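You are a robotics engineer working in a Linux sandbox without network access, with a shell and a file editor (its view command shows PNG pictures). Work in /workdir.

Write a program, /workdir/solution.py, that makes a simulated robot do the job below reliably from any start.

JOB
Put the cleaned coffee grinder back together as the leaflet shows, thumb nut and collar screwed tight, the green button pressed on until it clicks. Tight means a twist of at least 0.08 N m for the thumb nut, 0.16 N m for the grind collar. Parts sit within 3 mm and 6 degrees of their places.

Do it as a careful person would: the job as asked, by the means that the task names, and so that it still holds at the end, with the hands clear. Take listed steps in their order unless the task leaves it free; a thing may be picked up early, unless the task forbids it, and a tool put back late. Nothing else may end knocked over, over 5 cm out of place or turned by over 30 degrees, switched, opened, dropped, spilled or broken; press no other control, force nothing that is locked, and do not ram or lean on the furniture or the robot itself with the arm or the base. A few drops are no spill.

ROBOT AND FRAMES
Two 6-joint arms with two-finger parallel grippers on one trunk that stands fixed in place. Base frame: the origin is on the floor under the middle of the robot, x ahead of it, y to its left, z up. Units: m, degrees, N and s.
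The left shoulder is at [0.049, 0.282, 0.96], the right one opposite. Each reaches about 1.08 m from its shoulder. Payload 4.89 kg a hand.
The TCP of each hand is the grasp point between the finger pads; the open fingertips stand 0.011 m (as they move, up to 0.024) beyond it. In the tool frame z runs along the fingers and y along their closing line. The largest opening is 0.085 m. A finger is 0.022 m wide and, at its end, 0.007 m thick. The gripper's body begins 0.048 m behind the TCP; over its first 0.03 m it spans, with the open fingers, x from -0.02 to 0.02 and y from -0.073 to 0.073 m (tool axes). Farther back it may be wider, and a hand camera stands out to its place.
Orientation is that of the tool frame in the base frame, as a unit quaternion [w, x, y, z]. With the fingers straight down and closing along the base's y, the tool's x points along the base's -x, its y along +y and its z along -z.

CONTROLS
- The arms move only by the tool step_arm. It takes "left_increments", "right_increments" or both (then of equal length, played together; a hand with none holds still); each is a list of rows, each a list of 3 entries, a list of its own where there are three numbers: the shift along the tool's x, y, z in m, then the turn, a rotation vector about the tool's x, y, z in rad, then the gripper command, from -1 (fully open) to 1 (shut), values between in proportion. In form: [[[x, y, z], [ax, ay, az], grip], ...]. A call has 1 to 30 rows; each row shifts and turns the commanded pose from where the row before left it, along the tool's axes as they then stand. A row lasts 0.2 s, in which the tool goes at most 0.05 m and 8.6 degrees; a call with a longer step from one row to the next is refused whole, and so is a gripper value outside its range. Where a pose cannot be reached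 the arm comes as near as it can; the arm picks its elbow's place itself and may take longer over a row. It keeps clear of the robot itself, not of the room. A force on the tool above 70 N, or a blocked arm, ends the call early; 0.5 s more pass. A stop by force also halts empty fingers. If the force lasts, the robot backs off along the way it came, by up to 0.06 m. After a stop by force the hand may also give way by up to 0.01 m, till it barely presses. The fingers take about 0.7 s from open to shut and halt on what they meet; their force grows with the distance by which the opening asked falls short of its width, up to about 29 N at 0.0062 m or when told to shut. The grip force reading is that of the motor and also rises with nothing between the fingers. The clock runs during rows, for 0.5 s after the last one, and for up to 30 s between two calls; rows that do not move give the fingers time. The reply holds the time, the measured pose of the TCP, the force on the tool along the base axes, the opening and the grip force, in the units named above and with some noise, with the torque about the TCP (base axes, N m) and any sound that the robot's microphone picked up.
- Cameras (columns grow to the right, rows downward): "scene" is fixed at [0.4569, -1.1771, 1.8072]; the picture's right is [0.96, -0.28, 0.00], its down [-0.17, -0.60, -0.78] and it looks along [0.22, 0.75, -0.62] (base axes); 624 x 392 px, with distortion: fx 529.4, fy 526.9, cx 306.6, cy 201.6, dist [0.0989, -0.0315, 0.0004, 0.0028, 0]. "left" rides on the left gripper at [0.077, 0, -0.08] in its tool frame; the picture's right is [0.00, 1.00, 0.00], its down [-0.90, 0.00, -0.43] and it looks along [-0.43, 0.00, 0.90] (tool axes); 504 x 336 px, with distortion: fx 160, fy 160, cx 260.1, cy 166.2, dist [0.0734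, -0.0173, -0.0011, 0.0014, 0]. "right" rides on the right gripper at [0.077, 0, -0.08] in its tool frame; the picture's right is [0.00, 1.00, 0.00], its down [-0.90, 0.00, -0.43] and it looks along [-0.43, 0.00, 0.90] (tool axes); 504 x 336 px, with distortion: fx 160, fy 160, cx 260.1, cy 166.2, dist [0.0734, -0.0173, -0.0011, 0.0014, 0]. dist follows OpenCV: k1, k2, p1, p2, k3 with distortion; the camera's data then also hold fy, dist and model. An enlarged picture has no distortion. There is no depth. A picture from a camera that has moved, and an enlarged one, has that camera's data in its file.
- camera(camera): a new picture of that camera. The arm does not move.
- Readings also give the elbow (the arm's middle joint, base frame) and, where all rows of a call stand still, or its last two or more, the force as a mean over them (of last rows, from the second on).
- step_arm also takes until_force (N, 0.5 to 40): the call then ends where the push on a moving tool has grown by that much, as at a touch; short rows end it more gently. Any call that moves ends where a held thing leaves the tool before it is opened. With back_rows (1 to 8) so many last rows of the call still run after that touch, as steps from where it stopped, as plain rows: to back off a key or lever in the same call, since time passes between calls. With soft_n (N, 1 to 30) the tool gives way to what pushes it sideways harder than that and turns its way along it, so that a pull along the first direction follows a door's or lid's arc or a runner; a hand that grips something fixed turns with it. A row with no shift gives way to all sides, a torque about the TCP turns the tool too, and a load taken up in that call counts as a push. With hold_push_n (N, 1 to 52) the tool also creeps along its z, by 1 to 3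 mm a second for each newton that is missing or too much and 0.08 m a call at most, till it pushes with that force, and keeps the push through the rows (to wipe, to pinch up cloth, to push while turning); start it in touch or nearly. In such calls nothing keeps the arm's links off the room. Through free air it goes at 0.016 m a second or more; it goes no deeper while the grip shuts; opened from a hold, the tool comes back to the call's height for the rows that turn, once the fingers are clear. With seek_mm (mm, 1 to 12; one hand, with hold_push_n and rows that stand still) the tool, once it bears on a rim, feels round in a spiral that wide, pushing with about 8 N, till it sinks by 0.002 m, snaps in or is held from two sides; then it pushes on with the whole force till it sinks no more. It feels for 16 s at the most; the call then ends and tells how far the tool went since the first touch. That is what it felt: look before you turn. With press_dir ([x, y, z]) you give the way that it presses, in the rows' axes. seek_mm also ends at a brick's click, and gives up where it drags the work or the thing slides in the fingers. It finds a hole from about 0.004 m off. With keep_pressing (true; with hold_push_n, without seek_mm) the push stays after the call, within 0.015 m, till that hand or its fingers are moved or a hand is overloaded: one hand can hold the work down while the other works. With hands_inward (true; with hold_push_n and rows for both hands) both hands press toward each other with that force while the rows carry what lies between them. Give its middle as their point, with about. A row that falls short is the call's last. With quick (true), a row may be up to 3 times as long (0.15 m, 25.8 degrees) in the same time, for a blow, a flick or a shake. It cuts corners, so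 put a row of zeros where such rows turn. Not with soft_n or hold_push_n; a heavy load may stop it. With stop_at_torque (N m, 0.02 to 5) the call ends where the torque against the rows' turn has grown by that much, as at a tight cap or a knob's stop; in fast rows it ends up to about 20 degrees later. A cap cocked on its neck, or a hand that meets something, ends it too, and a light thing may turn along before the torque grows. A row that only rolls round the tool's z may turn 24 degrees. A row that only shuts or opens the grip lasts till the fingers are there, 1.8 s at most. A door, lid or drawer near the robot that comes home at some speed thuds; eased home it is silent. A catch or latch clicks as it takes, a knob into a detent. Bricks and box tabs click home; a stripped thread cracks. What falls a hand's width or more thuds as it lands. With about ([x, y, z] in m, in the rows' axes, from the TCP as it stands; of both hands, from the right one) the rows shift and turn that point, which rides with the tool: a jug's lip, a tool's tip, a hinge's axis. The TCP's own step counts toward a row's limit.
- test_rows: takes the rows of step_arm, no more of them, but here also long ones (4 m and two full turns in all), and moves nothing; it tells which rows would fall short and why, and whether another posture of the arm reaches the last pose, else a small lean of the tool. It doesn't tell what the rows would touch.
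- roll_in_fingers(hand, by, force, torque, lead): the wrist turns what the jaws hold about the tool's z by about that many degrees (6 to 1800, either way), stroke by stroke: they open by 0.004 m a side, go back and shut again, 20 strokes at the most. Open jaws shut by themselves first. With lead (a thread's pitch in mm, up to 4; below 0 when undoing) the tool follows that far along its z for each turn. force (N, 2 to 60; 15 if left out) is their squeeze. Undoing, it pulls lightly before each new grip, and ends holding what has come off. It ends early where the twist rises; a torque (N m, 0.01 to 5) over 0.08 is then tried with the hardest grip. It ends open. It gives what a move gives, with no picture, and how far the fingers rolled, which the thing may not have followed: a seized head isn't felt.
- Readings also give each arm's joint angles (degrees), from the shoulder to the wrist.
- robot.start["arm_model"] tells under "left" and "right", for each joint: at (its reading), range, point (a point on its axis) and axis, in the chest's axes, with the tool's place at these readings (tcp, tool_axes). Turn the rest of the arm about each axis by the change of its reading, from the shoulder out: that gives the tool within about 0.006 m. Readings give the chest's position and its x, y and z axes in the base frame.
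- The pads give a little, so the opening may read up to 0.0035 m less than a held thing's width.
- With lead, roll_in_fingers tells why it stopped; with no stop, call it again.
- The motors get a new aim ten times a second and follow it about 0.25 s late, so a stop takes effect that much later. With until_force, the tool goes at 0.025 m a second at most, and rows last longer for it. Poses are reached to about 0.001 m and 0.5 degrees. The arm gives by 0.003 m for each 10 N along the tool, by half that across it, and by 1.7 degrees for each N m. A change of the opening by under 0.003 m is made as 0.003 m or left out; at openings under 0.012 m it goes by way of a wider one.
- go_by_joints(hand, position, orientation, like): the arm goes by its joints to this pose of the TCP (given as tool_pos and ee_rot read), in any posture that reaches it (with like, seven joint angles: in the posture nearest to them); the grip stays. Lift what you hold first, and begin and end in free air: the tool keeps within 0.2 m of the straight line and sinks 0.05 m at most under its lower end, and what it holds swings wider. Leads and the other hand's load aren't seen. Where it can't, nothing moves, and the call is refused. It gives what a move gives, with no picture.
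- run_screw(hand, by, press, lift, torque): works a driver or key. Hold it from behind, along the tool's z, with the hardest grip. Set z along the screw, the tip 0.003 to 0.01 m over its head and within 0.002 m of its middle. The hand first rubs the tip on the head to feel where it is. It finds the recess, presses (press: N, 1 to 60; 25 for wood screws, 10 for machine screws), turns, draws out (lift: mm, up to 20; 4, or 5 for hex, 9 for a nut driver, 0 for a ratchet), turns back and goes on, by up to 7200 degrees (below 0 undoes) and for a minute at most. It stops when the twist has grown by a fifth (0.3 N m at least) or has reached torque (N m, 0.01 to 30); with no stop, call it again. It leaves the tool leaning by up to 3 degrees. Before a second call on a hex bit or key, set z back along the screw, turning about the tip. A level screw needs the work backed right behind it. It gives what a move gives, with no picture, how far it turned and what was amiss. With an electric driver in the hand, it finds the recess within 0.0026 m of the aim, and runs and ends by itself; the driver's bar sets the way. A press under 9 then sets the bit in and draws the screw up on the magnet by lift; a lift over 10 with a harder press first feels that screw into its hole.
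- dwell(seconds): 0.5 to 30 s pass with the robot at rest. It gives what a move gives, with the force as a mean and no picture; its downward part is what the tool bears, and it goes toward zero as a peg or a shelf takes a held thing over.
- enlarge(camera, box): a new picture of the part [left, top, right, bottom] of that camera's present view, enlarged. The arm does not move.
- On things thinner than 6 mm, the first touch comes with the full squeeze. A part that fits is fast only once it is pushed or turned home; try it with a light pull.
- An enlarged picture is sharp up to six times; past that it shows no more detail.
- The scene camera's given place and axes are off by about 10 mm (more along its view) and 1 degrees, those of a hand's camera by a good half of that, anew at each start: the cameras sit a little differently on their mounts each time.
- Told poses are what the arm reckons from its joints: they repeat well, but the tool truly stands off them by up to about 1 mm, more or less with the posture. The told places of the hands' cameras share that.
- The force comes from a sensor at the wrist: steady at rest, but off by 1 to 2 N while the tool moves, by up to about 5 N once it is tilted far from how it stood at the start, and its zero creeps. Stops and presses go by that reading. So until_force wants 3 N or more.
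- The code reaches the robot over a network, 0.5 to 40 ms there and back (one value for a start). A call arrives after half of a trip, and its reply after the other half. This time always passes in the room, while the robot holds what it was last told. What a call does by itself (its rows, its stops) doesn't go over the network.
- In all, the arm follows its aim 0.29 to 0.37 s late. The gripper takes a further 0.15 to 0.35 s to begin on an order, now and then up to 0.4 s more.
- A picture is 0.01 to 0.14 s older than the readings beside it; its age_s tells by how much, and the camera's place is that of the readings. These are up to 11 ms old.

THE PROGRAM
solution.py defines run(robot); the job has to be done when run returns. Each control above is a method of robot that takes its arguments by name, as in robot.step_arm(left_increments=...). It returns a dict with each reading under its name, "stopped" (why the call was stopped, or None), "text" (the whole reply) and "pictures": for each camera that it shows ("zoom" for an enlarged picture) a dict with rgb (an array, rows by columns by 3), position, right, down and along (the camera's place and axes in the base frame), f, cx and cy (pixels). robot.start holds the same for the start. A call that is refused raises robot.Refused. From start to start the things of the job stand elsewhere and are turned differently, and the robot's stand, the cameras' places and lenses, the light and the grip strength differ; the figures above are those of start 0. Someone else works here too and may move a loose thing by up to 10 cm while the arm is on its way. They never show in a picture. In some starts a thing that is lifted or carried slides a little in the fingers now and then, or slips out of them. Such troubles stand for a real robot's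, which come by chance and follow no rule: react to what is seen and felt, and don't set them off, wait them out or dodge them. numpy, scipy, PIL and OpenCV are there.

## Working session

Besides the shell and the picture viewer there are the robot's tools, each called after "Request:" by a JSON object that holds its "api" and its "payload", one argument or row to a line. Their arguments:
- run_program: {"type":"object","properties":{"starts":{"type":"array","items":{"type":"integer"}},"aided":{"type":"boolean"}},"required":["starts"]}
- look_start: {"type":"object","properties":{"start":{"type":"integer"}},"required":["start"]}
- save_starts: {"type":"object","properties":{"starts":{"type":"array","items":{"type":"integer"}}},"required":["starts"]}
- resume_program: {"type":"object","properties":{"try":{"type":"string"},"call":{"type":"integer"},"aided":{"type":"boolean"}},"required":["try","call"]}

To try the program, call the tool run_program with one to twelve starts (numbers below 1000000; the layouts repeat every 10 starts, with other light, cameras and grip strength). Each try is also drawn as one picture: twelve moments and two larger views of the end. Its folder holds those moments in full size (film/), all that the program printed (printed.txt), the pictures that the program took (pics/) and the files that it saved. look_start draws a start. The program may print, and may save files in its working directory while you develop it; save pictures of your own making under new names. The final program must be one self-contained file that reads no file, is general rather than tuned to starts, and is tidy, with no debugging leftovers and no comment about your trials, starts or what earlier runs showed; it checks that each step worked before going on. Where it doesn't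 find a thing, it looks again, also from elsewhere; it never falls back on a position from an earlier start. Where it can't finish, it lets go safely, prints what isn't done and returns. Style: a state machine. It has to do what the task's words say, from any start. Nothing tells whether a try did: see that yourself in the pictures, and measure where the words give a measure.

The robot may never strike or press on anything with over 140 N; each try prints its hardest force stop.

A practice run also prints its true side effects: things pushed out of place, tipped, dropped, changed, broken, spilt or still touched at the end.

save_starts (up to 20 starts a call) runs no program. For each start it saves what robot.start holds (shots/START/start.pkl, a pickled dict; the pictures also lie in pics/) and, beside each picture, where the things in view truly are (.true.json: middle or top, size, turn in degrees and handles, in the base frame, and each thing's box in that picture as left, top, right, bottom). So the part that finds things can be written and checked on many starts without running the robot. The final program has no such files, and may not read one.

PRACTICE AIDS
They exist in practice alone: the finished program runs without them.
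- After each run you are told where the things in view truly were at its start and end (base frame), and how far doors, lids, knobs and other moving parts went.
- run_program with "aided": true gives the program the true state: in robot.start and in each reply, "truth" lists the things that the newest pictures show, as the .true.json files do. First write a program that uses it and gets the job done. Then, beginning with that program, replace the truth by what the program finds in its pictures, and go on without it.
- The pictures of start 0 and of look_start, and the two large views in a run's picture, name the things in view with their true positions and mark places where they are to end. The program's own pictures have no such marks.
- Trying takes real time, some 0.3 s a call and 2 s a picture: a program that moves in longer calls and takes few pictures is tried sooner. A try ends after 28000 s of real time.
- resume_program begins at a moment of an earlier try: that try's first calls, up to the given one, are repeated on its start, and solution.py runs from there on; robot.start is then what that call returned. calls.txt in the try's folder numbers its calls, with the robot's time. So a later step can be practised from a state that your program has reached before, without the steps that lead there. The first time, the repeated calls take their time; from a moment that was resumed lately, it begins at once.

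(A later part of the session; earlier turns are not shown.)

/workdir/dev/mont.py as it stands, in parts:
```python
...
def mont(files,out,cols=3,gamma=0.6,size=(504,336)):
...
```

Request:
{"api": "run_program", "payload": {
  "starts": [200,201,202,203,204,205,206,207,208,209]
}}

```text
start 200: the program ran to its end; ended at 832 s after 458 calls; force stops 0; side effects: none; picture: runs/072_start200/film.png
truly, at the start (base frame, m): grinder body middle [0.762, -0.008, 0.917], turned 81.0 degrees; paddle wheel middle [0.906, 0.119, 0.828], turned 94.0 degrees; cone burr middle [0.662, 0.183, 0.831], turned -159.0 degrees; ring burr middle [0.879, 0.443, 0.835], turned 49.0 degrees; gasket middle [0.847, 0.344, 0.827], turned -137.0 degrees; bean hopper middle [0.751, -0.294, 0.864], turned 88.0 degrees; finger guard middle [0.908, 0.214, 0.849], turned 73.0 degrees; hopper lid middle [0.81, -0.542, 0.836], turned -64.0 degrees; grounds cup middle [0.968, 0.05, 0.857], turned -6.0 degrees; thumb nut middle [0.837, -0.399, 0.829], turned 148.0 degrees; grind collar middle [0.7, 0.387, 0.847], turned -159.0 degrees; start button middle [0.758, 0.159, 0.829], turned 58.0 degrees
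truly, at the end (base frame, m): grinder body middle [0.762, -0.008, 0.917], turned 81.0 degrees; bean hopper middle [0.723, -0.002, 1.054], turned 85.0 degrees; finger guard middle [0.723, -0.002, 1.046], turned 76.0 degrees; hopper lid middle [0.723, -0.001, 1.104], turned -89.0 degrees; grounds cup middle [0.808, -0.016, 0.871], turned 52.0 degrees; grind collar middle [0.723, -0.002, 0.997], turned -157.0 degrees; start button middle [0.851, 0.031, 0.844], turned 53.0 degrees
truly, parts that move: top plan drawer slides from 0 (shut) to 306 (open) mm: 0 at the start, 0 to 0 on the way, 0 at the end; top workshop drawer slides from 0 (shut) to 306 (open) mm: 0 at the start, 0 to 0 on the way, 0 at the end; third plan drawer slides from 0 (shut) to 306 (open) mm: 0 at the start, 0 to 0 on the way, 0 at the end; top guest drawer slides from 0 (shut) to 306 (open) mm: 0 at the start, 0 to 0 on the way, 0 at the end; third workshop drawer slides from 0 (shut) to 306 (open) mm: 0 at the start, 0 to 0 on the way, 0 at the end; third guest drawer slides from 0 (shut) to 306 (open) mm: 0 at the start, 0 to 0 on the way, 0 at the end; top spare drawer slides from 0 (shut) to 306 (open) mm: 0 at the start, 0 to 0 on the way, 0 at the end
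hopper lid: it slipped out of the fingers
The grinder is put together.

start 201: the program ran to its end; ended at 880 s after 458 calls; force stops 0; side effects: none; picture: runs/072_start201/film.png
truly, at the start (base frame, m): grinder body middle [0.789, -0.059, 0.917], turned -92.0 degrees; paddle wheel middle [0.82, 0.122, 0.828], turned -105.0 degrees; cone burr middle [0.684, 0.214, 0.831], turned 55.0 degrees; ring burr middle [0.744, 0.42, 0.835], turned 85.0 degrees; gasket middle [0.901, 0.197, 0.827], turned -33.0 degrees; bean hopper middle [0.731, -0.256, 0.864], turned 176.0 degrees; finger guard middle [0.996, 0.195, 0.849], turned 63.0 degrees; hopper lid middle [0.705, -0.476, 0.836], turned 166.0 degrees; grounds cup middle [0.964, 0.103, 0.857], turned -73.0 degrees; thumb nut middle [0.765, -0.368, 0.829], turned 34.0 degrees; grind collar middle [0.77, 0.286, 0.847], turned -44.0 degrees; start button middle [0.863, 0.32, 0.829], turned -4.0 degrees
truly, at the end (base frame, m): grinder body middle [0.789, -0.059, 0.917], turned -92.0 degrees; paddle wheel middle [0.829, -0.06, 0.978], turned -85.0 degrees; cone burr middle [0.829, -0.061, 0.993], turned 141.0 degrees; ring burr middle [0.829, -0.06, 0.993], turned 89.0 degrees; gasket middle [0.83, -0.06, 1.006], turned -36.0 degrees; bean hopper middle [0.83, -0.06, 1.054], turned 174.0 degrees; finger guard middle [0.83, -0.06, 1.046], turned 60.0 degrees; hopper lid middle [0.829, -0.061, 1.104], turned 164.0 degrees; grounds cup middle [0.743, -0.057, 0.871], turned -63.0 degrees; grind collar middle [0.829, -0.06, 0.997], turned -44.0 degrees; start button middle [0.706, -0.107, 0.844], turned -6.0 degrees
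truly, parts that move: top workshop drawer slides from 0 (shut) to 306 (open) mm: 0 at the start, 0 to 0 on the way, 0 at the end; top plan drawer slides from 0 (shut) to 306 (open) mm: 0 at the start, 0 to 0 on the way, 0 at the end; third workshop drawer slides from 0 (shut) to 306 (open) mm: 0 at the start, 0 to 0 on the way, 0 at the end; top guest drawer slides from 0 (shut) to 306 (open) mm: 0 at the start, 0 to 0 on the way, 0 at the end; third plan drawer slides from 0 (shut) to 306 (open) mm: 0 at the start, 0 to 0 on the way, 0 at the end; third guest drawer slides from 0 (shut) to 306 (open) mm: 0 at the start, 0 to 0 on the way, 0 at the end; top spare drawer slides from 0 (shut) to 306 (open) mm: 0 at the start, 0 to 0 on the way, 0 at the end
The grinder is put together.

start 202: the program ran to its end; ended at 1010 s after 554 calls; force stops 0; side effects: none; picture: runs/072_start202/film.png
truly, at the start (base frame, m): grinder body middle [0.82, -0.048, 0.917], turned -95.0 degrees; paddle wheel middle [0.73, 0.1, 0.828], turned 35.0 degrees; cone burr middle [0.805, 0.069, 0.831], turned -111.0 degrees; ring burr middle [0.876, 0.087, 0.835], turned -9.0 degrees; gasket middle [0.994, 0.012, 0.827], turned -77.0 degrees; bean hopper middle [0.711, -0.205, 0.864], turned -74.0 degrees; finger guard middle [0.746, 0.324, 0.849], turned -161.0 degrees; hopper lid middle [0.642, -0.528, 0.836], turned 164.0 degrees; grounds cup middle [1.001, 0.223, 0.857], turned -166.0 degrees; thumb nut middle [0.753, -0.358, 0.829], turned 104.0 degrees; grind collar middle [0.825, 0.236, 0.847], turned 112.0 degrees; start button middle [0.901, 0.177, 0.829], turned 84.0 degrees; leaflet middle [0.888, -0.401, 0.955], turned -100.0 degrees
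truly, at the end (base frame, m): grinder body middle [0.82, -0.048, 0.917], turned -95.0 degrees; paddle wheel middle [0.86, -0.052, 0.978], turned 33.0 degrees; cone burr middle [0.859, -0.052, 0.993], turned -110.0 degrees; ring burr middle [0.86, -0.052, 0.993], turned 83.0 degrees; gasket middle [0.86, -0.052, 1.006], turned -77.0 degrees; bean hopper middle [0.859, -0.052, 1.054], turned -72.0 degrees; finger guard middle [0.859, -0.051, 1.046], turned -150.0 degrees; hopper lid middle [0.859, -0.053, 1.104], turned 165.0 degrees; grounds cup middle [0.774, -0.044, 0.871], turned -85.0 degrees; thumb nut middle [0.86, -0.051, 1.009], turned 106.0 degrees; grind collar middle [0.86, -0.051, 0.997], turned 107.0 degrees; start button middle [0.735, -0.093, 0.844], turned 87.0 degrees
truly, parts that move: top workshop drawer slides from 0 (shut) to 306 (open) mm: 0 at the start, 0 to 0 on the way, 0 at the end; top plan drawer slides from 0 (shut) to 306 (open) mm: 0 at the start, 0 to 0 on the way, 0 at the end; third workshop drawer slides from 0 (shut) to 306 (open) mm: 0 at the start, 0 to 0 on the way, 0 at the end; third plan drawer slides from 0 (shut) to 306 (open) mm: 0 at the start, 0 to 0 on the way, 0 at the end; top guest drawer slides from 0 (shut) to 306 (open) mm: 0 at the start, 0 to 0 on the way, 0 at the end; third guest drawer slides from 0 (shut) to 306 (open) mm: 0 at the start, 0 to 0 on the way, 0 at the end; top spare drawer slides from 0 (shut) to 306 (open) mm: 0 at the start, 0 to 0 on the way, 0 at the end
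grounds cup: it slipped out of the fingers
The grinder is put together.

start 203: the program ran to its end; ended at 766 s after 389 calls; force stops 0; side effects: none; picture: runs/072_start203/film.png
truly, at the start (base frame, m): grinder body middle [0.736, -0.103, 0.917], turned -98.0 degrees; paddle wheel middle [0.943, -0.124, 0.828], turned -55.0 degrees; cone burr middle [0.801, 0.029, 0.831], turned -63.0 degrees; ring burr middle [0.92, 0.197, 0.835], turned 102.0 degrees; gasket middle [0.771, 0.264, 0.827], turned -87.0 degrees; bean hopper middle [0.674, -0.278, 0.864], turned -85.0 degrees; finger guard middle [0.936, 0.083, 0.849], turned 27.0 degrees; hopper lid middle [0.62, -0.617, 0.836], turned 76.0 degrees; grounds cup middle [0.905, 0.333, 0.857], turned -126.0 degrees; thumb nut middle [0.626, -0.383, 0.829], turned 29.0 degrees; grind collar middle [0.652, 0.098, 0.847], turned -73.0 degrees; start button middle [0.728, 0.167, 0.829], turned 28.0 degrees; leaflet middle [0.859, -0.486, 0.955], turned -97.0 degrees
truly, at the end (base frame, m): grinder body middle [0.736, -0.103, 0.917], turned -98.0 degrees; paddle wheel middle [0.775, -0.108, 0.978], turned -55.0 degrees; cone burr middle [0.776, -0.108, 0.993], turned -65.0 degrees; ring burr middle [0.776, -0.108, 0.993], turned 84.0 degrees; gasket middle [0.775, -0.108, 1.006], turned -88.0 degrees; bean hopper middle [0.775, -0.109, 1.054], turned -85.0 degrees; finger guard middle [0.774, -0.109, 1.046], turned 26.0 degrees; hopper lid middle [0.775, -0.108, 1.104], turned 76.0 degrees; grounds cup middle [0.691, -0.097, 0.871], turned -140.0 degrees; grind collar middle [0.775, -0.108, 0.997], turned -69.0 degrees; start button middle [0.648, -0.143, 0.844], turned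 28.0 degrees
truly, parts that move: top workshop drawer slides from 0 (shut) to 306 (open) mm: 0 at the start, 0 to 0 on the way, 0 at the end; top plan drawer slides from 0 (shut) to 306 (open) mm: 0 at the start, 0 to 0 on the way, 0 at the end; third workshop drawer slides from 0 (shut) to 306 (open) mm: 0 at the start, 0 to 0 on the way, 0 at the end; third plan drawer slides from 0 (shut) to 306 (open) mm: 0 at the start, 0 to 0 on the way, 0 at the end; top guest drawer slides from 0 (shut) to 306 (open) mm: 0 at the start, 0 to 0 on the way, 0 at the end; third guest drawer slides from 0 (shut) to 306 (open) mm: 0 at the start, 0 to 0 on the way, 0 at the end; top spare drawer slides from 0 (shut) to 306 (open) mm: 0 at the start, 0 to 0 on the way, 0 at the end
The grinder is put together.

start 204: the program ran to its end; ended at 830 s after 454 calls; force stops 0; side effects: none; picture: runs/072_start204/film.png
truly, at the start (base frame, m): grinder body middle [0.793, 0.203, 0.917], turned -82.0 degrees; paddle wheel middle [0.98, 0.251, 0.828], turned 77.0 degrees; cone burr middle [0.732, 0.579, 0.831], turned -163.0 degrees; ring burr middle [0.598, 0.583, 0.835], turned -4.0 degrees; gasket middle [0.637, 0.33, 0.827], turned -74.0 degrees; bean hopper middle [0.736, 0.014, 0.864], turned -65.0 degrees; finger guard middle [0.733, 0.345, 0.849], turned 144.0 degrees; hopper lid middle [0.77, -0.127, 0.836], turned -72.0 degrees; grounds cup middle [0.683, 0.436, 0.857], turned -57.0 degrees; thumb nut middle [0.861, -0.207, 0.829], turned -106.0 degrees; grind collar middle [0.848, 0.365, 0.847], turned 49.0 degrees; start button middle [0.776, 0.495, 0.829], turned 120.0 degrees
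truly, at the end (base frame, m): grinder body middle [0.762, 0.204, 0.917], turned -81.0 degrees; paddle wheel middle [0.801, 0.21, 0.978], turned 83.0 degrees; cone burr middle [0.802, 0.21, 0.993], turned -164.0 degrees; ring burr middle [0.802, 0.209, 0.993], turned -78.0 degrees; gasket middle [0.801, 0.21, 1.006], turned -74.0 degrees; bean hopper middle [0.801, 0.209, 1.054], turned -63.0 degrees; finger guard middle [0.802, 0.209, 1.046], turned 147.0 degrees; hopper lid middle [0.802, 0.209, 1.104], turned -70.0 degrees; grounds cup middle [0.716, 0.196, 0.871], turned -70.0 degrees; thumb nut middle [0.801, 0.21, 1.009], turned -105.0 degrees; grind collar middle [0.801, 0.21, 0.997], turned 54.0 degrees; start button middle [0.69, 0.139, 0.844], turned 122.0 degrees
truly, parts that move: top workshop drawer slides from 0 (shut) to 306 (open) mm: 0 at the start, 0 to 0 on the way, 0 at the end; top plan drawer slides from 0 (shut) to 306 (open) mm: 0 at the start, 0 to 0 on the way, 0 at the end; third workshop drawer slides from 0 (shut) to 306 (open) mm: 0 at the start, 0 to 0 on the way, 0 at the end; third plan drawer slides from 0 (shut) to 306 (open) mm: 0 at the start, 0 to 0 on the way, 0 at the end; top guest drawer slides from 0 (shut) to 306 (open) mm: 0 at the start, 0 to 0 on the way, 0 at the end; third guest drawer slides from 0 (shut) to 306 (open) mm: 0 at the start, 0 to 0 on the way, 0 at the end; top spare drawer slides from 0 (shut) to 306 (open) mm: 0 at the start, 0 to 0 on the way, 0 at the end
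The grinder is put together.

start 205: the program ran to its end; ended at 906 s after 505 calls; force stops 0; side effects: none; picture: runs/072_start205/film.png
truly, at the start (base frame, m): grinder body middle [0.795, -0.242, 0.917], turned 82.0 degrees; paddle wheel middle [0.843, 0.035, 0.828], turned 123.0 degrees; cone burr middle [0.806, 0.219, 0.831], turned 40.0 degrees; ring burr middle [0.823, -0.085, 0.835], turned 165.0 degrees; gasket middle [1.014, -0.001, 0.827], turned -164.0 degrees; bean hopper middle [0.677, -0.461, 0.864], turned 69.0 degrees; finger guard middle [0.727, 0.148, 0.849], turned 75.0 degrees; hopper lid middle [0.627, -0.635, 0.836], turned 177.0 degrees; grounds cup middle [0.907, -0.099, 0.857], turned 96.0 degrees; thumb nut middle [0.662, -0.198, 0.829], turned -79.0 degrees; grind collar middle [0.984, 0.194, 0.847], turned -129.0 degrees; start button middle [0.846, -0.033, 0.829], turned -164.0 degrees
truly, at the end (base frame, m): grinder body middle [0.795, -0.242, 0.917], turned 82.0 degrees; paddle wheel middle [0.755, -0.237, 0.978], turned 122.0 degrees; cone burr middle [0.756, -0.237, 0.993], turned 46.0 degrees; ring burr middle [0.756, -0.236, 0.993], turned 82.0 degrees; gasket middle [0.755, -0.236, 1.006], turned 175.0 degrees; bean hopper middle [0.755, -0.236, 1.054], turned 70.0 degrees; finger guard middle [0.755, -0.236, 1.046], turned 75.0 degrees; hopper lid middle [0.755, -0.236, 1.104], turned 177.0 degrees; grounds cup middle [0.84, -0.248, 0.871], turned -136.0 degrees; thumb nut middle [0.756, -0.237, 1.009], turned -75.0 degrees; grind collar middle [0.756, -0.237, 0.997], turned -128.0 degrees; start button middle [0.883, -0.201, 0.844], turned -118.0 degrees
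truly, parts that move: top plan drawer slides from 0 (shut) to 306 (open) mm: 0 at the start, 0 to 0 on the way, 0 at the end; top workshop drawer slides from 0 (shut) to 306 (open) mm: 0 at the start, 0 to 0 on the way, 0 at the end; third plan drawer slides from 0 (shut) to 306 (open) mm: 0 at the start, 0 to 0 on the way, 0 at the end; third workshop drawer slides from 0 (shut) to 306 (open) mm: 0 at the start, 0 to 0 on the way, 0 at the end; top guest drawer slides from 0 (shut) to 306 (open) mm: 0 at the start, 0 to 0 on the way, 0 at the end; third guest drawer slides from 0 (shut) to 306 (open) mm: 0 at the start, 0 to 0 on the way, 0 at the end; top spare drawer slides from 0 (shut) to 306 (open) mm: 0 at the start, 0 to 0 on the way, 0 at the end
grounds cup: the grinder is not where it was
grounds cup: the grinder is not where it was
The grinder is put together.

start 206: the program ran to its end; ended at 1090 s after 598 calls; force stops 0; side effects: none; picture: runs/072_start206/film.png
truly, at the start (base frame, m): grinder body middle [0.797, 0.066, 0.917], turned -66.0 degrees; paddle wheel middle [0.969, 0.019, 0.828], turned 29.0 degrees; cone burr middle [0.967, 0.297, 0.831], turned 85.0 degrees; ring burr middle [0.741, 0.369, 0.835], turned 162.0 degrees; gasket middle [0.827, 0.416, 0.827], turned 29.0 degrees; bean hopper middle [0.735, -0.186, 0.864], turned -103.0 degrees; finger guard middle [0.916, 0.439, 0.849], turned -167.0 degrees; hopper lid middle [0.772, -0.511, 0.836], turned -72.0 degrees; grounds cup middle [0.849, 0.29, 0.857], turned 43.0 degrees; thumb nut middle [0.67, -0.088, 0.829], turned -66.0 degrees; grind collar middle [0.968, 0.15, 0.847], turned 94.0 degrees; start button middle [0.647, 0.012, 0.829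], turned -134.0 degrees
truly, at the end (base frame, m): grinder body middle [0.784, 0.076, 0.917], turned -63.0 degrees; bean hopper middle [0.82, 0.094, 1.054], turned -97.0 degrees; finger guard middle [0.82, 0.094, 1.046], turned -154.0 degrees; hopper lid middle [0.82, 0.093, 1.104], turned -76.0 degrees; grounds cup middle [0.744, 0.055, 0.871], turned 40.0 degrees; grind collar middle [0.82, 0.094, 0.997], turned 93.0 degrees; start button middle [0.735, -0.007, 0.844], turned -136.0 degrees
truly, parts that move: top plan drawer slides from 0 (shut) to 306 (open) mm: 0 at the start, 0 to 0 on the way, 0 at the end; third plan drawer slides from 0 (shut) to 306 (open) mm: 0 at the start, 0 to 0 on the way, 0 at the end; top guest drawer slides from 0 (shut) to 306 (open) mm: 0 at the start, 0 to 0 on the way, 0 at the end; top workshop drawer slides from 0 (shut) to 306 (open) mm: 0 at the start, 0 to 0 on the way, 0 at the end; third workshop drawer slides from 0 (shut) to 306 (open) mm: 0 at the start, 0 to 0 on the way, 0 at the end; top spare drawer slides from 0 (shut) to 306 (open) mm: 0 at the start, 0 to 0 on the way, 0 at the end; third guest drawer slides from 0 (shut) to 306 (open) mm: 0 at the start, 0 to 0 on the way, 0 at the end
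hopper lid: it slipped out of the fingers
The grinder is put together.

start 207: the program ran to its end; ended at 868 s after 470 calls; force stops 0; side effects: none; picture: runs/072_start207/film.png
truly, at the start (base frame, m): grinder body middle [0.818, -0.096, 0.917], turned -81.0 degrees; paddle wheel middle [0.744, 0.236, 0.828], turned -22.0 degrees; cone burr middle [0.714, 0.014, 0.831], turned 72.0 degrees; ring burr middle [0.78, 0.114, 0.835], turned -18.0 degrees; gasket middle [1.005, 0.001, 0.827], turned 114.0 degrees; bean hopper middle [0.758, -0.268, 0.864], turned -18.0 degrees; finger guard middle [0.902, 0.344, 0.849], turned -34.0 degrees; hopper lid middle [0.836, -0.596, 0.836], turned -16.0 degrees; grounds cup middle [0.959, 0.13, 0.857], turned 103.0 degrees; thumb nut middle [0.819, -0.395, 0.829], turned -174.0 degrees; grind collar middle [0.749, 0.347, 0.847], turned -131.0 degrees; start button middle [0.719, 0.167, 0.829], turned 24.0 degrees
truly, at the end (base frame, m): grinder body middle [0.818, -0.096, 0.917], turned -81.0 degrees; paddle wheel middle [0.857, -0.09, 0.978], turned -21.0 degrees; cone burr middle [0.857, -0.09, 0.993], turned 66.0 degrees; ring burr middle [0.858, -0.089, 0.993], turned -82.0 degrees; gasket middle [0.858, -0.09, 1.006], turned 98.0 degrees; bean hopper middle [0.857, -0.09, 1.054], turned -15.0 degrees; finger guard middle [0.858, -0.09, 1.046], turned -34.0 degrees; hopper lid middle [0.857, -0.091, 1.104], turned -14.0 degrees; grounds cup middle [0.772, -0.103, 0.871], turned 106.0 degrees; grind collar middle [0.857, -0.09, 0.997], turned -125.0 degrees; start button middle [0.746, -0.161, 0.844], turned 28.0 degrees
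truly, parts that move: top workshop drawer slides from 0 (shut) to 306 (open) mm: 0 at the start, 0 to 0 on the way, 0 at the end; top plan drawer slides from 0 (shut) to 306 (open) mm: 0 at the start, 0 to 0 on the way, 0 at the end; third workshop drawer slides from 0 (shut) to 306 (open) mm: 0 at the start, 0 to 0 on the way, 0 at the end; third plan drawer slides from 0 (shut) to 306 (open) mm: 0 at the start, 0 to 0 on the way, 0 at the end; top guest drawer slides from 0 (shut) to 306 (open) mm: 0 at the start, 0 to 0 on the way, 0 at the end; third guest drawer slides from 0 (shut) to 306 (open) mm: 0 at the start, 0 to 0 on the way, 0 at the end; top spare drawer slides from 0 (shut) to 306 (open) mm: 0 at the start, 0 to 0 on the way, 0 at the end
The grinder is put together.

start 208: the program ran to its end; ended at 764 s after 395 calls; force stops 0; side effects: none; picture: runs/072_start208/film.png
truly, at the start (base frame, m): grinder body middle [0.809, 0.144, 0.917], turned 96.0 degrees; paddle wheel middle [0.74, 0.367, 0.828], turned 87.0 degrees; cone burr middle [0.718, 0.494, 0.831], turned -156.0 degrees; ring burr middle [0.859, 0.337, 0.835], turned 136.0 degrees; gasket middle [0.809, 0.595, 0.827], turned 151.0 degrees; bean hopper middle [0.765, -0.041, 0.864], turned -73.0 degrees; finger guard middle [0.756, 0.274, 0.849], turned -124.0 degrees; hopper lid middle [0.752, -0.259, 0.836], turned 72.0 degrees; grounds cup middle [1.018, 0.26, 0.857], turned 5.0 degrees; thumb nut middle [0.775, -0.144, 0.829], turned -30.0 degrees; grind collar middle [0.803, 0.48, 0.847], turned -19.0 degrees; start button middle [0.952, 0.391, 0.829], turned -126.0 degrees
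truly, at the end (base frame, m): grinder body middle [0.809, 0.144, 0.917], turned 96.0 degrees; paddle wheel middle [0.77, 0.14, 0.978], turned 89.0 degrees; cone burr middle [0.769, 0.14, 0.993], turned -166.0 degrees; ring burr middle [0.77, 0.14, 0.993], turned 96.0 degrees; gasket middle [0.77, 0.14, 1.006], turned 135.0 degrees; bean hopper middle [0.77, 0.14, 1.054], turned -74.0 degrees; finger guard middle [0.77, 0.141, 1.046], turned -126.0 degrees; hopper lid middle [0.77, 0.14, 1.104], turned 70.0 degrees; grounds cup middle [0.856, 0.148, 0.871], turned -68.0 degrees; grind collar middle [0.769, 0.14, 0.997], turned -17.0 degrees; start button middle [0.884, 0.205, 0.844], turned -164.0 degrees
truly, parts that move: top workshop drawer slides from 0 (shut) to 306 (open) mm: 0 at the start, 0 to 0 on the way, 0 at the end; top plan drawer slides from 0 (shut) to 306 (open) mm: 0 at the start, 0 to 0 on the way, 0 at the end; third workshop drawer slides from 0 (shut) to 306 (open) mm: 0 at the start, 0 to 0 on the way, 0 at the end; third plan drawer slides from 0 (shut) to 306 (open) mm: 0 at the start, 0 to 0 on the way, 0 at the end; top guest drawer slides from 0 (shut) to 306 (open) mm: 0 at the start, 0 to 0 on the way, 0 at the end; third guest drawer slides from 0 (shut) to 306 (open) mm: 0 at the start, 0 to 0 on the way, 0 at the end
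The grinder is put together.

start 209: the program ran to its end; ended at 874 s after 463 calls; force stops 0; side effects: none; picture: runs/072_start209/film.png
truly, at the start (base frame, m): grinder body middle [0.864, 0.03, 0.917], turned 59.0 degrees; paddle wheel middle [0.645, 0.296, 0.828], turned -55.0 degrees; cone burr middle [0.717, 0.486, 0.831], turned -46.0 degrees; ring burr middle [0.726, 0.236, 0.835], turned 75.0 degrees; gasket middle [0.851, 0.297, 0.827], turned 149.0 degrees; bean hopper middle [0.703, -0.193, 0.864], turned 165.0 degrees; finger guard middle [0.802, 0.373, 0.849], turned 90.0 degrees; hopper lid middle [0.698, -0.476, 0.836], turned -121.0 degrees; grounds cup middle [0.867, 0.196, 0.857], turned 35.0 degrees; thumb nut middle [0.683, -0.318, 0.829], turned -105.0 degrees; grind collar middle [0.956, 0.346, 0.847], turned 174.0 degrees; start button middle [0.661, 0.105, 0.829], turned 74.0 degrees
truly, at the end (base frame, m): grinder body middle [0.812, 0.059, 0.917], turned 36.0 degrees; paddle wheel middle [0.788, 0.091, 0.978], turned -58.0 degrees; cone burr middle [0.789, 0.091, 0.993], turned -45.0 degrees; ring burr middle [0.788, 0.091, 0.993], turned 34.0 degrees; gasket middle [0.788, 0.091, 1.006], turned 145.0 degrees; bean hopper middle [0.789, 0.091, 1.054], turned 163.0 degrees; finger guard middle [0.789, 0.092, 1.046], turned 84.0 degrees; hopper lid middle [0.789, 0.092, 1.104], turned -115.0 degrees; grounds cup middle [0.838, 0.021, 0.871], turned 33.0 degrees; grind collar middle [0.788, 0.091, 0.997], turned 176.0 degrees; start button middle [0.901, 0.023, 0.844], turned 72.0 degrees
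truly, parts that move: top plan drawer slides from 0 (shut) to 306 (open) mm: 0 at the start, 0 to 0 on the way, 0 at the end; third plan drawer slides from 0 (shut) to 306 (open) mm: 0 at the start, 0 to 0 on the way, 0 at the end; top workshop drawer slides from 0 (shut) to 306 (open) mm: 0 at the start, 0 to 0 on the way, 0 at the end; top guest drawer slides from 0 (shut) to 306 (open) mm: 0 at the start, 0 to 0 on the way, 0 at the end; third workshop drawer slides from 0 (shut) to 306 (open) mm: 0 at the start, 0 to 0 on the way, 0 at the end; third guest drawer slides from 0 (shut) to 306 (open) mm: 0 at the start, 0 to 0 on the way, 0 at the end; top spare drawer slides from 0 (shut) to 306 (open) mm: 0 at the start, 0 to 0 on the way, 0 at the end
The grinder is put together.
```

```bash
cd /workdir && cmp solution.py runs/072_start200/solution.py && echo same; cat dev/fp.py; sed -n 1,6p runs/072_start204/calls.txt | cut -c1-250; ls runs/072_start200/pics | wc -l; ls runs/072_start200/pics | head -8; for s in 200 201 202 203 204 205 206 207 208 209; do echo $s $(grep -c . runs/072_start$s/calls.txt) $(grep -i -o "snap[a-z]*\|click[a-z]*\|thud[a-z]*\|crack[a-z]*" runs/072_start$s/calls.txt | sort | uniq -c | tr '\n' ' '); done
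```

```text
same
"""fp.py RUNDIR n n n -> /tmp/m.png of a final-build run's pictures (by call number)"""
import sys,glob,os,cv2
sys.path.insert(0,'/workdir/dev');from mont import mont
d=glob.glob(f'/workdir/runs/{sys.argv[1]}')[0]
calls=[int(l.split()[0]) for l in open(d+'/calls.txt') if l.split()[-1] in('enlarge','camera')]
files=sorted(f for f in glob.glob(d+'/pics/*.png') if '/000_' not in f)
print(len(calls),len(files),os.path.basename(files[-1]),calls[-1])
F=[]
for n in sys.argv[2:]:
    k=min(range(len(calls)),key=lambda i:abs(calls[i]-int(n)));im=cv2.imread(files[k]);cv2.putText(im,str(calls[k]),(3,18),0,.6,(0,255,255),1);F.append(im)
W=int(os.environ.get('W',336));mont(F,'/tmp/m.png',min(len(F),1520//W),float(os.environ.get('G',.6)),(W,W*2//3))
1 3.0 s step_arm
2 5.1 s step_arm
3 5.2 s enlarge
4 5.2 s enlarge
5 6.2 s enlarge
6 6.2 s enlarge
228
000_left.json
000_left.png
000_right.json
000_right.png
000_scene.json
000_scene.png
003_zoom.json
003_zoom.png
200 458
201 458
202 554
203 389
204 454
205 505
206 598
207 470
208 395
209 463
```

View /workdir/runs/072_start200/film.png

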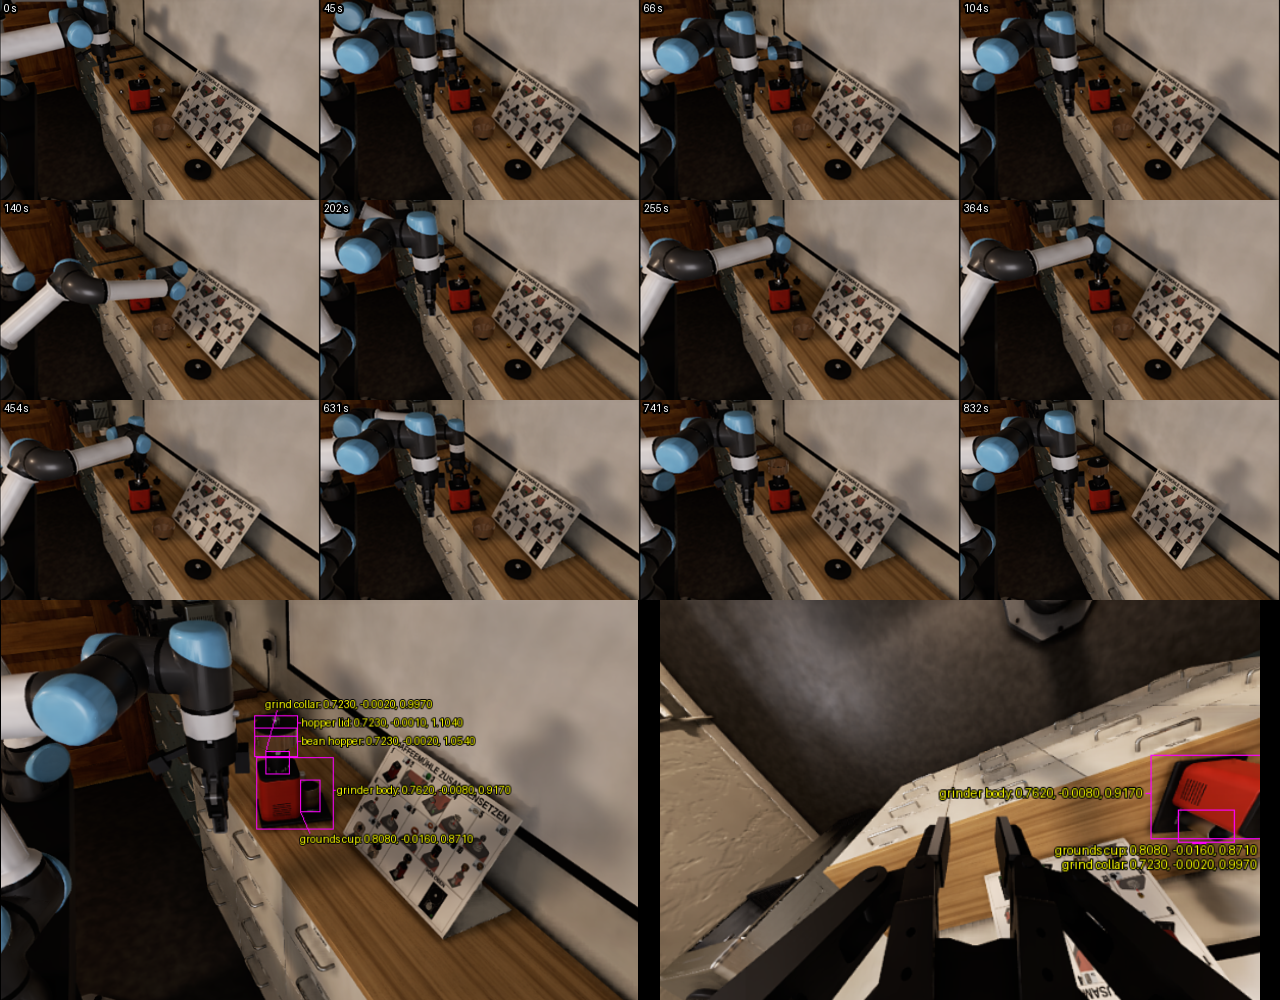

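```bash
cd /workdir && cat > dev/after_screw.py <<'E'
import sys,glob,os,cv2
sys.path.insert(0,'/workdir/dev');from mont import mont
F=[]
for d in sorted(glob.glob(f'/workdir/runs/{sys.argv[1]}')):
    L=[l.split() for l in open(d+'/calls.txt')]
    calls=[int(l[0]) for l in L if l[-1] in('enlarge','camera')]
    files=sorted(f for f in glob.glob(d+'/pics/*.png') if '/000_' not in f)
    gaps=[(calls[i]-calls[i-1],i) for i in range(1,len(calls)) if calls[i]-calls[i-1]>22]
    print(d[-3:],len(calls),len(files),[(g,calls[i]) for g,i in gaps])
    for g,i in (gaps[0],gaps[-1]):
        im=cv2.imread(files[i]);cv2.putText(im,f'{d[-3:]}:{calls[i]}',(3,24),0,.8,(0,255,255),2);F.append(im)
mont(F,'/tmp/m.png',4,.6,(378,252))
E
python3 dev/after_screw.py '072_*'
```

```text
200 111 111 [(80, 244), (37, 348)]
201 109 109 [(79, 261), (45, 377)]
202 127 127 [(107, 333), (57, 475)]
203 89 89 [(69, 219), (36, 325)]
204 121 121 [(83, 288), (38, 395)]
205 145 145 [(71, 339), (37, 445)]
206 161 161 [(95, 291), (36, 492)]
207 94 94 [(105, 265), (54, 390)]
208 89 89 [(79, 233), (36, 335)]
209 118 118 [(72, 293), (38, 402)]
```

View /tmp/m.png

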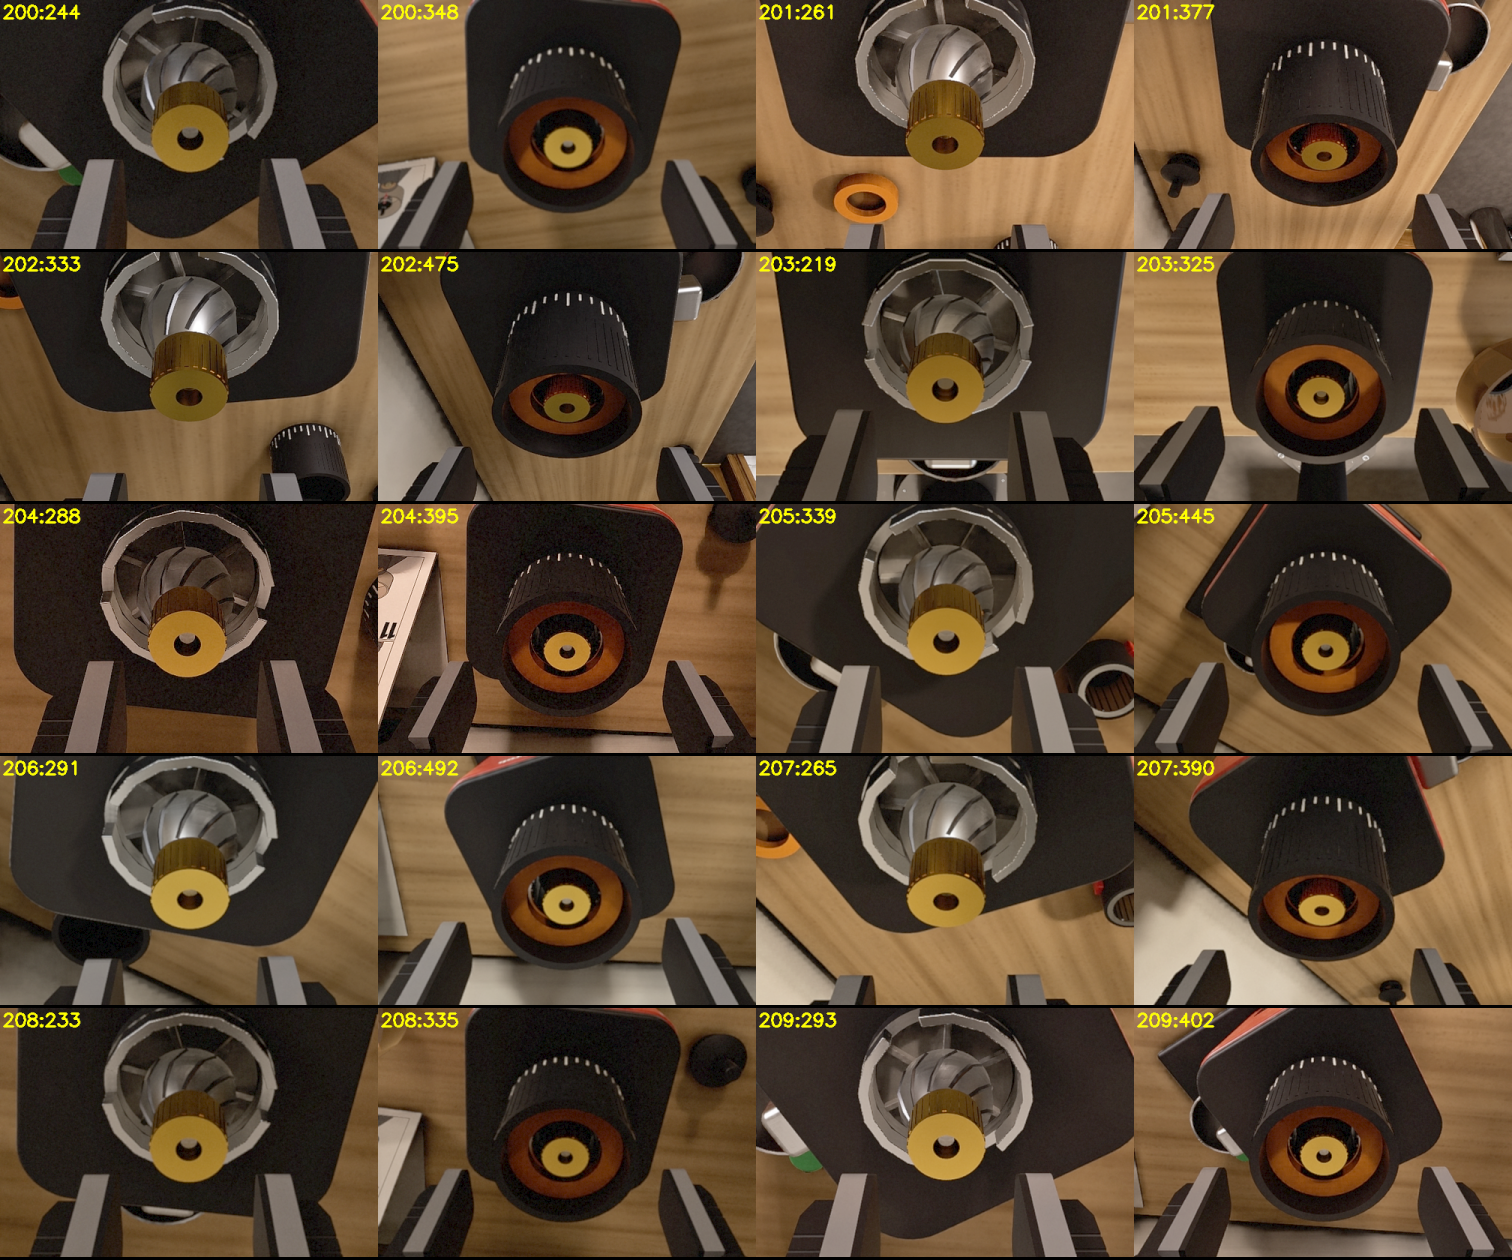

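```bash
cd /workdir && for s in 204 205; do echo == $s; awk '{printf "%s%s ", $1, substr($NF,1,1)}' runs/072_start$s/calls.txt | cut -c1-1000; echo; done; python3 dev/fp.py 072_start204 $(awk '$NF=="enlarge"||$NF=="camera"{if($1>30&&$1<150)print $1}' runs/072_start204/calls.txt | awk 'NR%2==0' | head -24)
```

```text
== 204
1s 2s 3e 4e 5e 6e 7c 8c 9e 10e 11e 12e 13e 14e 15e 16e 17e 18e 19e 20e 21e 22e 23e 24e 25e 26e 27e 28e 29s 30s 31e 32e 33e 34e 35e 36e 37e 38e 39e 40t 41s 42s 43t 44s 45s 46e 47s 48s 49s 50t 51s 52s 53e 54e 55e 56t 57s 58s 59s 60s 61e 62s 63t 64s 65s 66s 67s 68s 69e 70s 71t 72s 73e 74s 75s 76s 77t 78s 79s 80e 81e 82e 83t 84s 85s 86s 87s 88s 89s 90s 91e 92s 93t 94s 95s 96e 97e 98e 99s 100t 101s 102s 103s 104s 105s 106s 107s 108s 109t 110s 111s 112s 113s 114c 115c 116e 117e 118e 119e 120e 121e 122e 123e 124e 125e 126e 127e 128e 129e 130e 131e 132e 133e 134t 135s 136s 137t 138s 139s 140e 141s 142s 143s 144s 145s 146t 147s 148e 149e 150e 151t 152s 153s 154s 155s 156e 157s 158t 159s 160s 161e 162s 163s 164s 165s 166s 167t 168s 169e 170e 171e 172t 173s 174s 175s 176s 177e 178t 179s 180s 181t 182s 183s 184e 185s 186s 187s 188t 189s 190e 191e 192e 193t 194s 195s 196s 197s 198e 199t 200s 201s 202t 203s 204e 205e 206s 207s 208s 209s 210s 211s 212s 213s 214s 215s 216s 217s 218s 219s 220s 221s 222

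== 205
1s 2s 3e 4e 5e 6e 7c 8c 9e 10e 11e 12e 13e 14e 15e 16e 17e 18e 19e 20e 21e 22e 23e 24e 25e 26e 27e 28e 29e 30t 31s 32s 33t 34s 35s 36e 37s 38s 39s 40t 41s 42s 43e 44e 45e 46t 47s 48s 49s 50s 51e 52s 53t 54s 55s 56s 57s 58s 59e 60s 61t 62s 63e 64s 65s 66s 67t 68s 69s 70e 71e 72s 73t 74s 75s 76e 77s 78s 79s 80s 81t 82s 83s 84s 85s 86c 87c 88e 89e 90e 91e 92e 93e 94e 95e 96e 97e 98e 99e 100e 101e 102e 103e 104e 105e 106e 107e 108t 109s 110t 111s 112s 113e 114t 115s 116s 117e 118t 119s 120s 121t 122s 123e 124s 125s 126s 127t 128s 129s 130e 131e 132s 133t 134s 135s 136e 137s 138s 139s 140s 141t 142s 143s 144s 145s 146c 147c 148e 149e 150e 151e 152e 153e 154e 155e 156e 157e 158e 159e 160e 161e 162e 163e 164e 165e 166e 167e 168t 169s 170t 171s 172s 173e 174t 175s 176s 177e 178t 179s 180s 181t 182s 183e 184s 185s 186s 187t 188s 189s 190e 191e 192e 193t 194s 195s 196s 197s 198s 199s 200s 201e 202s 203t 204s 205s 206e 207s 208s 209s 210s 211s 212t 213s 214e 215e 216e 217t 218s 219s 220s 221s 222

121 121 503_zoom.png 452
```

```bash
cd /workdir && W=378 python3 dev/fp.py 072_start205 70 71 130 131 190 191 201 214; sed -n '/def make_room/,/def plan(/p' src/60_job.py
```

```text
145 145 555_zoom.png 503
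    def make_room(self):
        room = self.room
        move = plan_slide(room, self.arms)
        if not move.arm or self.visits[State.MAKE_ROOM, self.part] > 3:
            return State.NEXT_PART
        arm, hold = move.arm, room.grinder @ move.grasp
        print(" slide", arm.side, (move.spot.p - room.grinder.p) / MM, move.spot.yaw - room.grinder.yaw, move.cost)  #D
        self.reach(arm, hold.shifted(SLIDE_HOVER * UP), move.grip.wide)
        if not arm.go(hold, 0.005, until_force=6):
            arm.set_fingers(0)
            arm.bear_on(UP, 11)
            way = [frame @ move.grasp for frame in slide(room.grinder, move.spot, 28)]
            arm.bear_on(UP, 11, [frame @ hold.inverse() @ arm.pose for frame in way], rest=2)
            print(" dragged", (arm.pose.p - way[-1].p) / MM, arm.force, self.robot.truth.get("grinder body"))  #D
            arm.bear_on(-UP, 3, rest=12, soft_n=1)
            print(" settled", (arm.pose.p - way[-1].p) / MM, tool_angles(arm.pose), arm.force, self.robot.truth.get("grinder body"))  #D
            arm.set_fingers(move.grip.wide)
            room.grinder = move.spot
        arm.shift(SLIDE_HOVER * UP, 0.008)
        return State.SURVEY

    def next_part(self):
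        room = self.room
        if room.fitted == LEAFLET_ORDER:
            return State.FINISH
        part = self.part = LEAFLET_ORDER[len(room.fitted)]
        if self.troubled:
            return State.SURVEY
        if part not in room.loose:
            return State.SEARCH
        frame = room.loose[part]
        return State.PLAN if self.near_seat(frame) or (frame.upright and part not in self.upset) else State.INSPECT

    def inspect(self):
        """Looks from two sides which way up a part lies."""
        part, loose, views = self.part, self.room.loose, []
        for _ in range(2):
            frame = loose[part]
            place = part.middle(frame) * LEVEL + (frame.p[2] - part.lift(frame.tilt)) * UP
            views.append(self.look_at(self.look_from_aside(frame, views), part, frame, 1.5 * part.extent + 0.03))
            loose[part], score = locate_fallen(views, part, place, part.extent)
            print(" truly", (part.middle(loose[part]) - true_thing(self).get("centre", 0)) / MM, true_thing(self).get("tilt"))  #D
            if score < FAIR_SUPPORT:
                del loose[part]
                return State.SEARCH
        if loose[part].upright:
            self.upset.discard(part)
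        return State.PLAN

    def plan(self):
```

View /tmp/m.png

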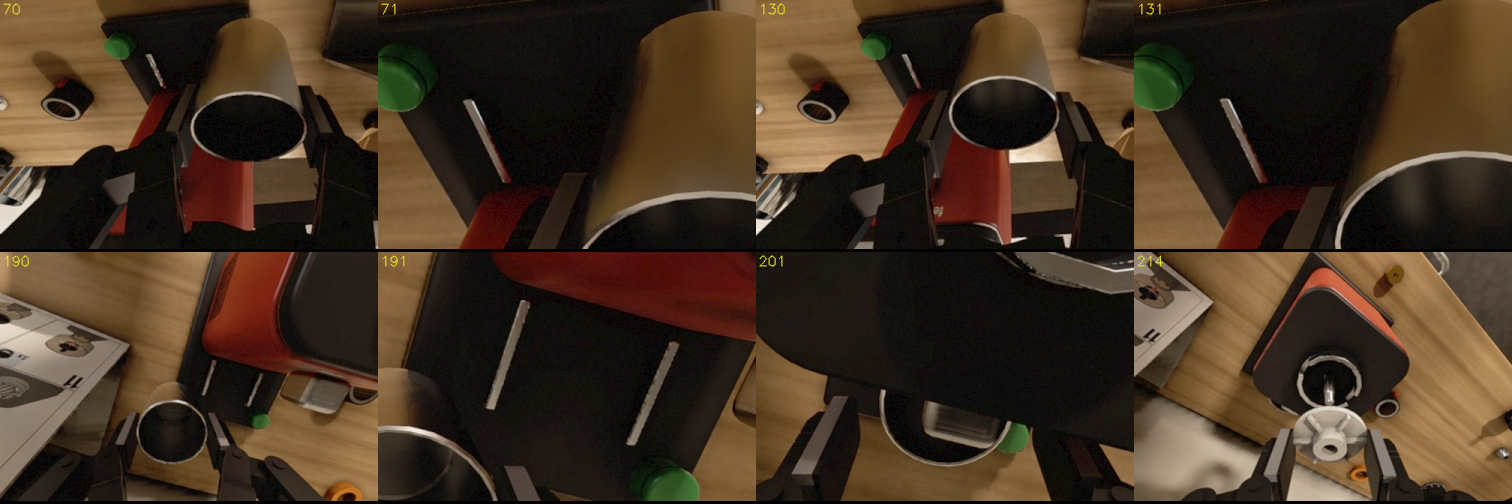

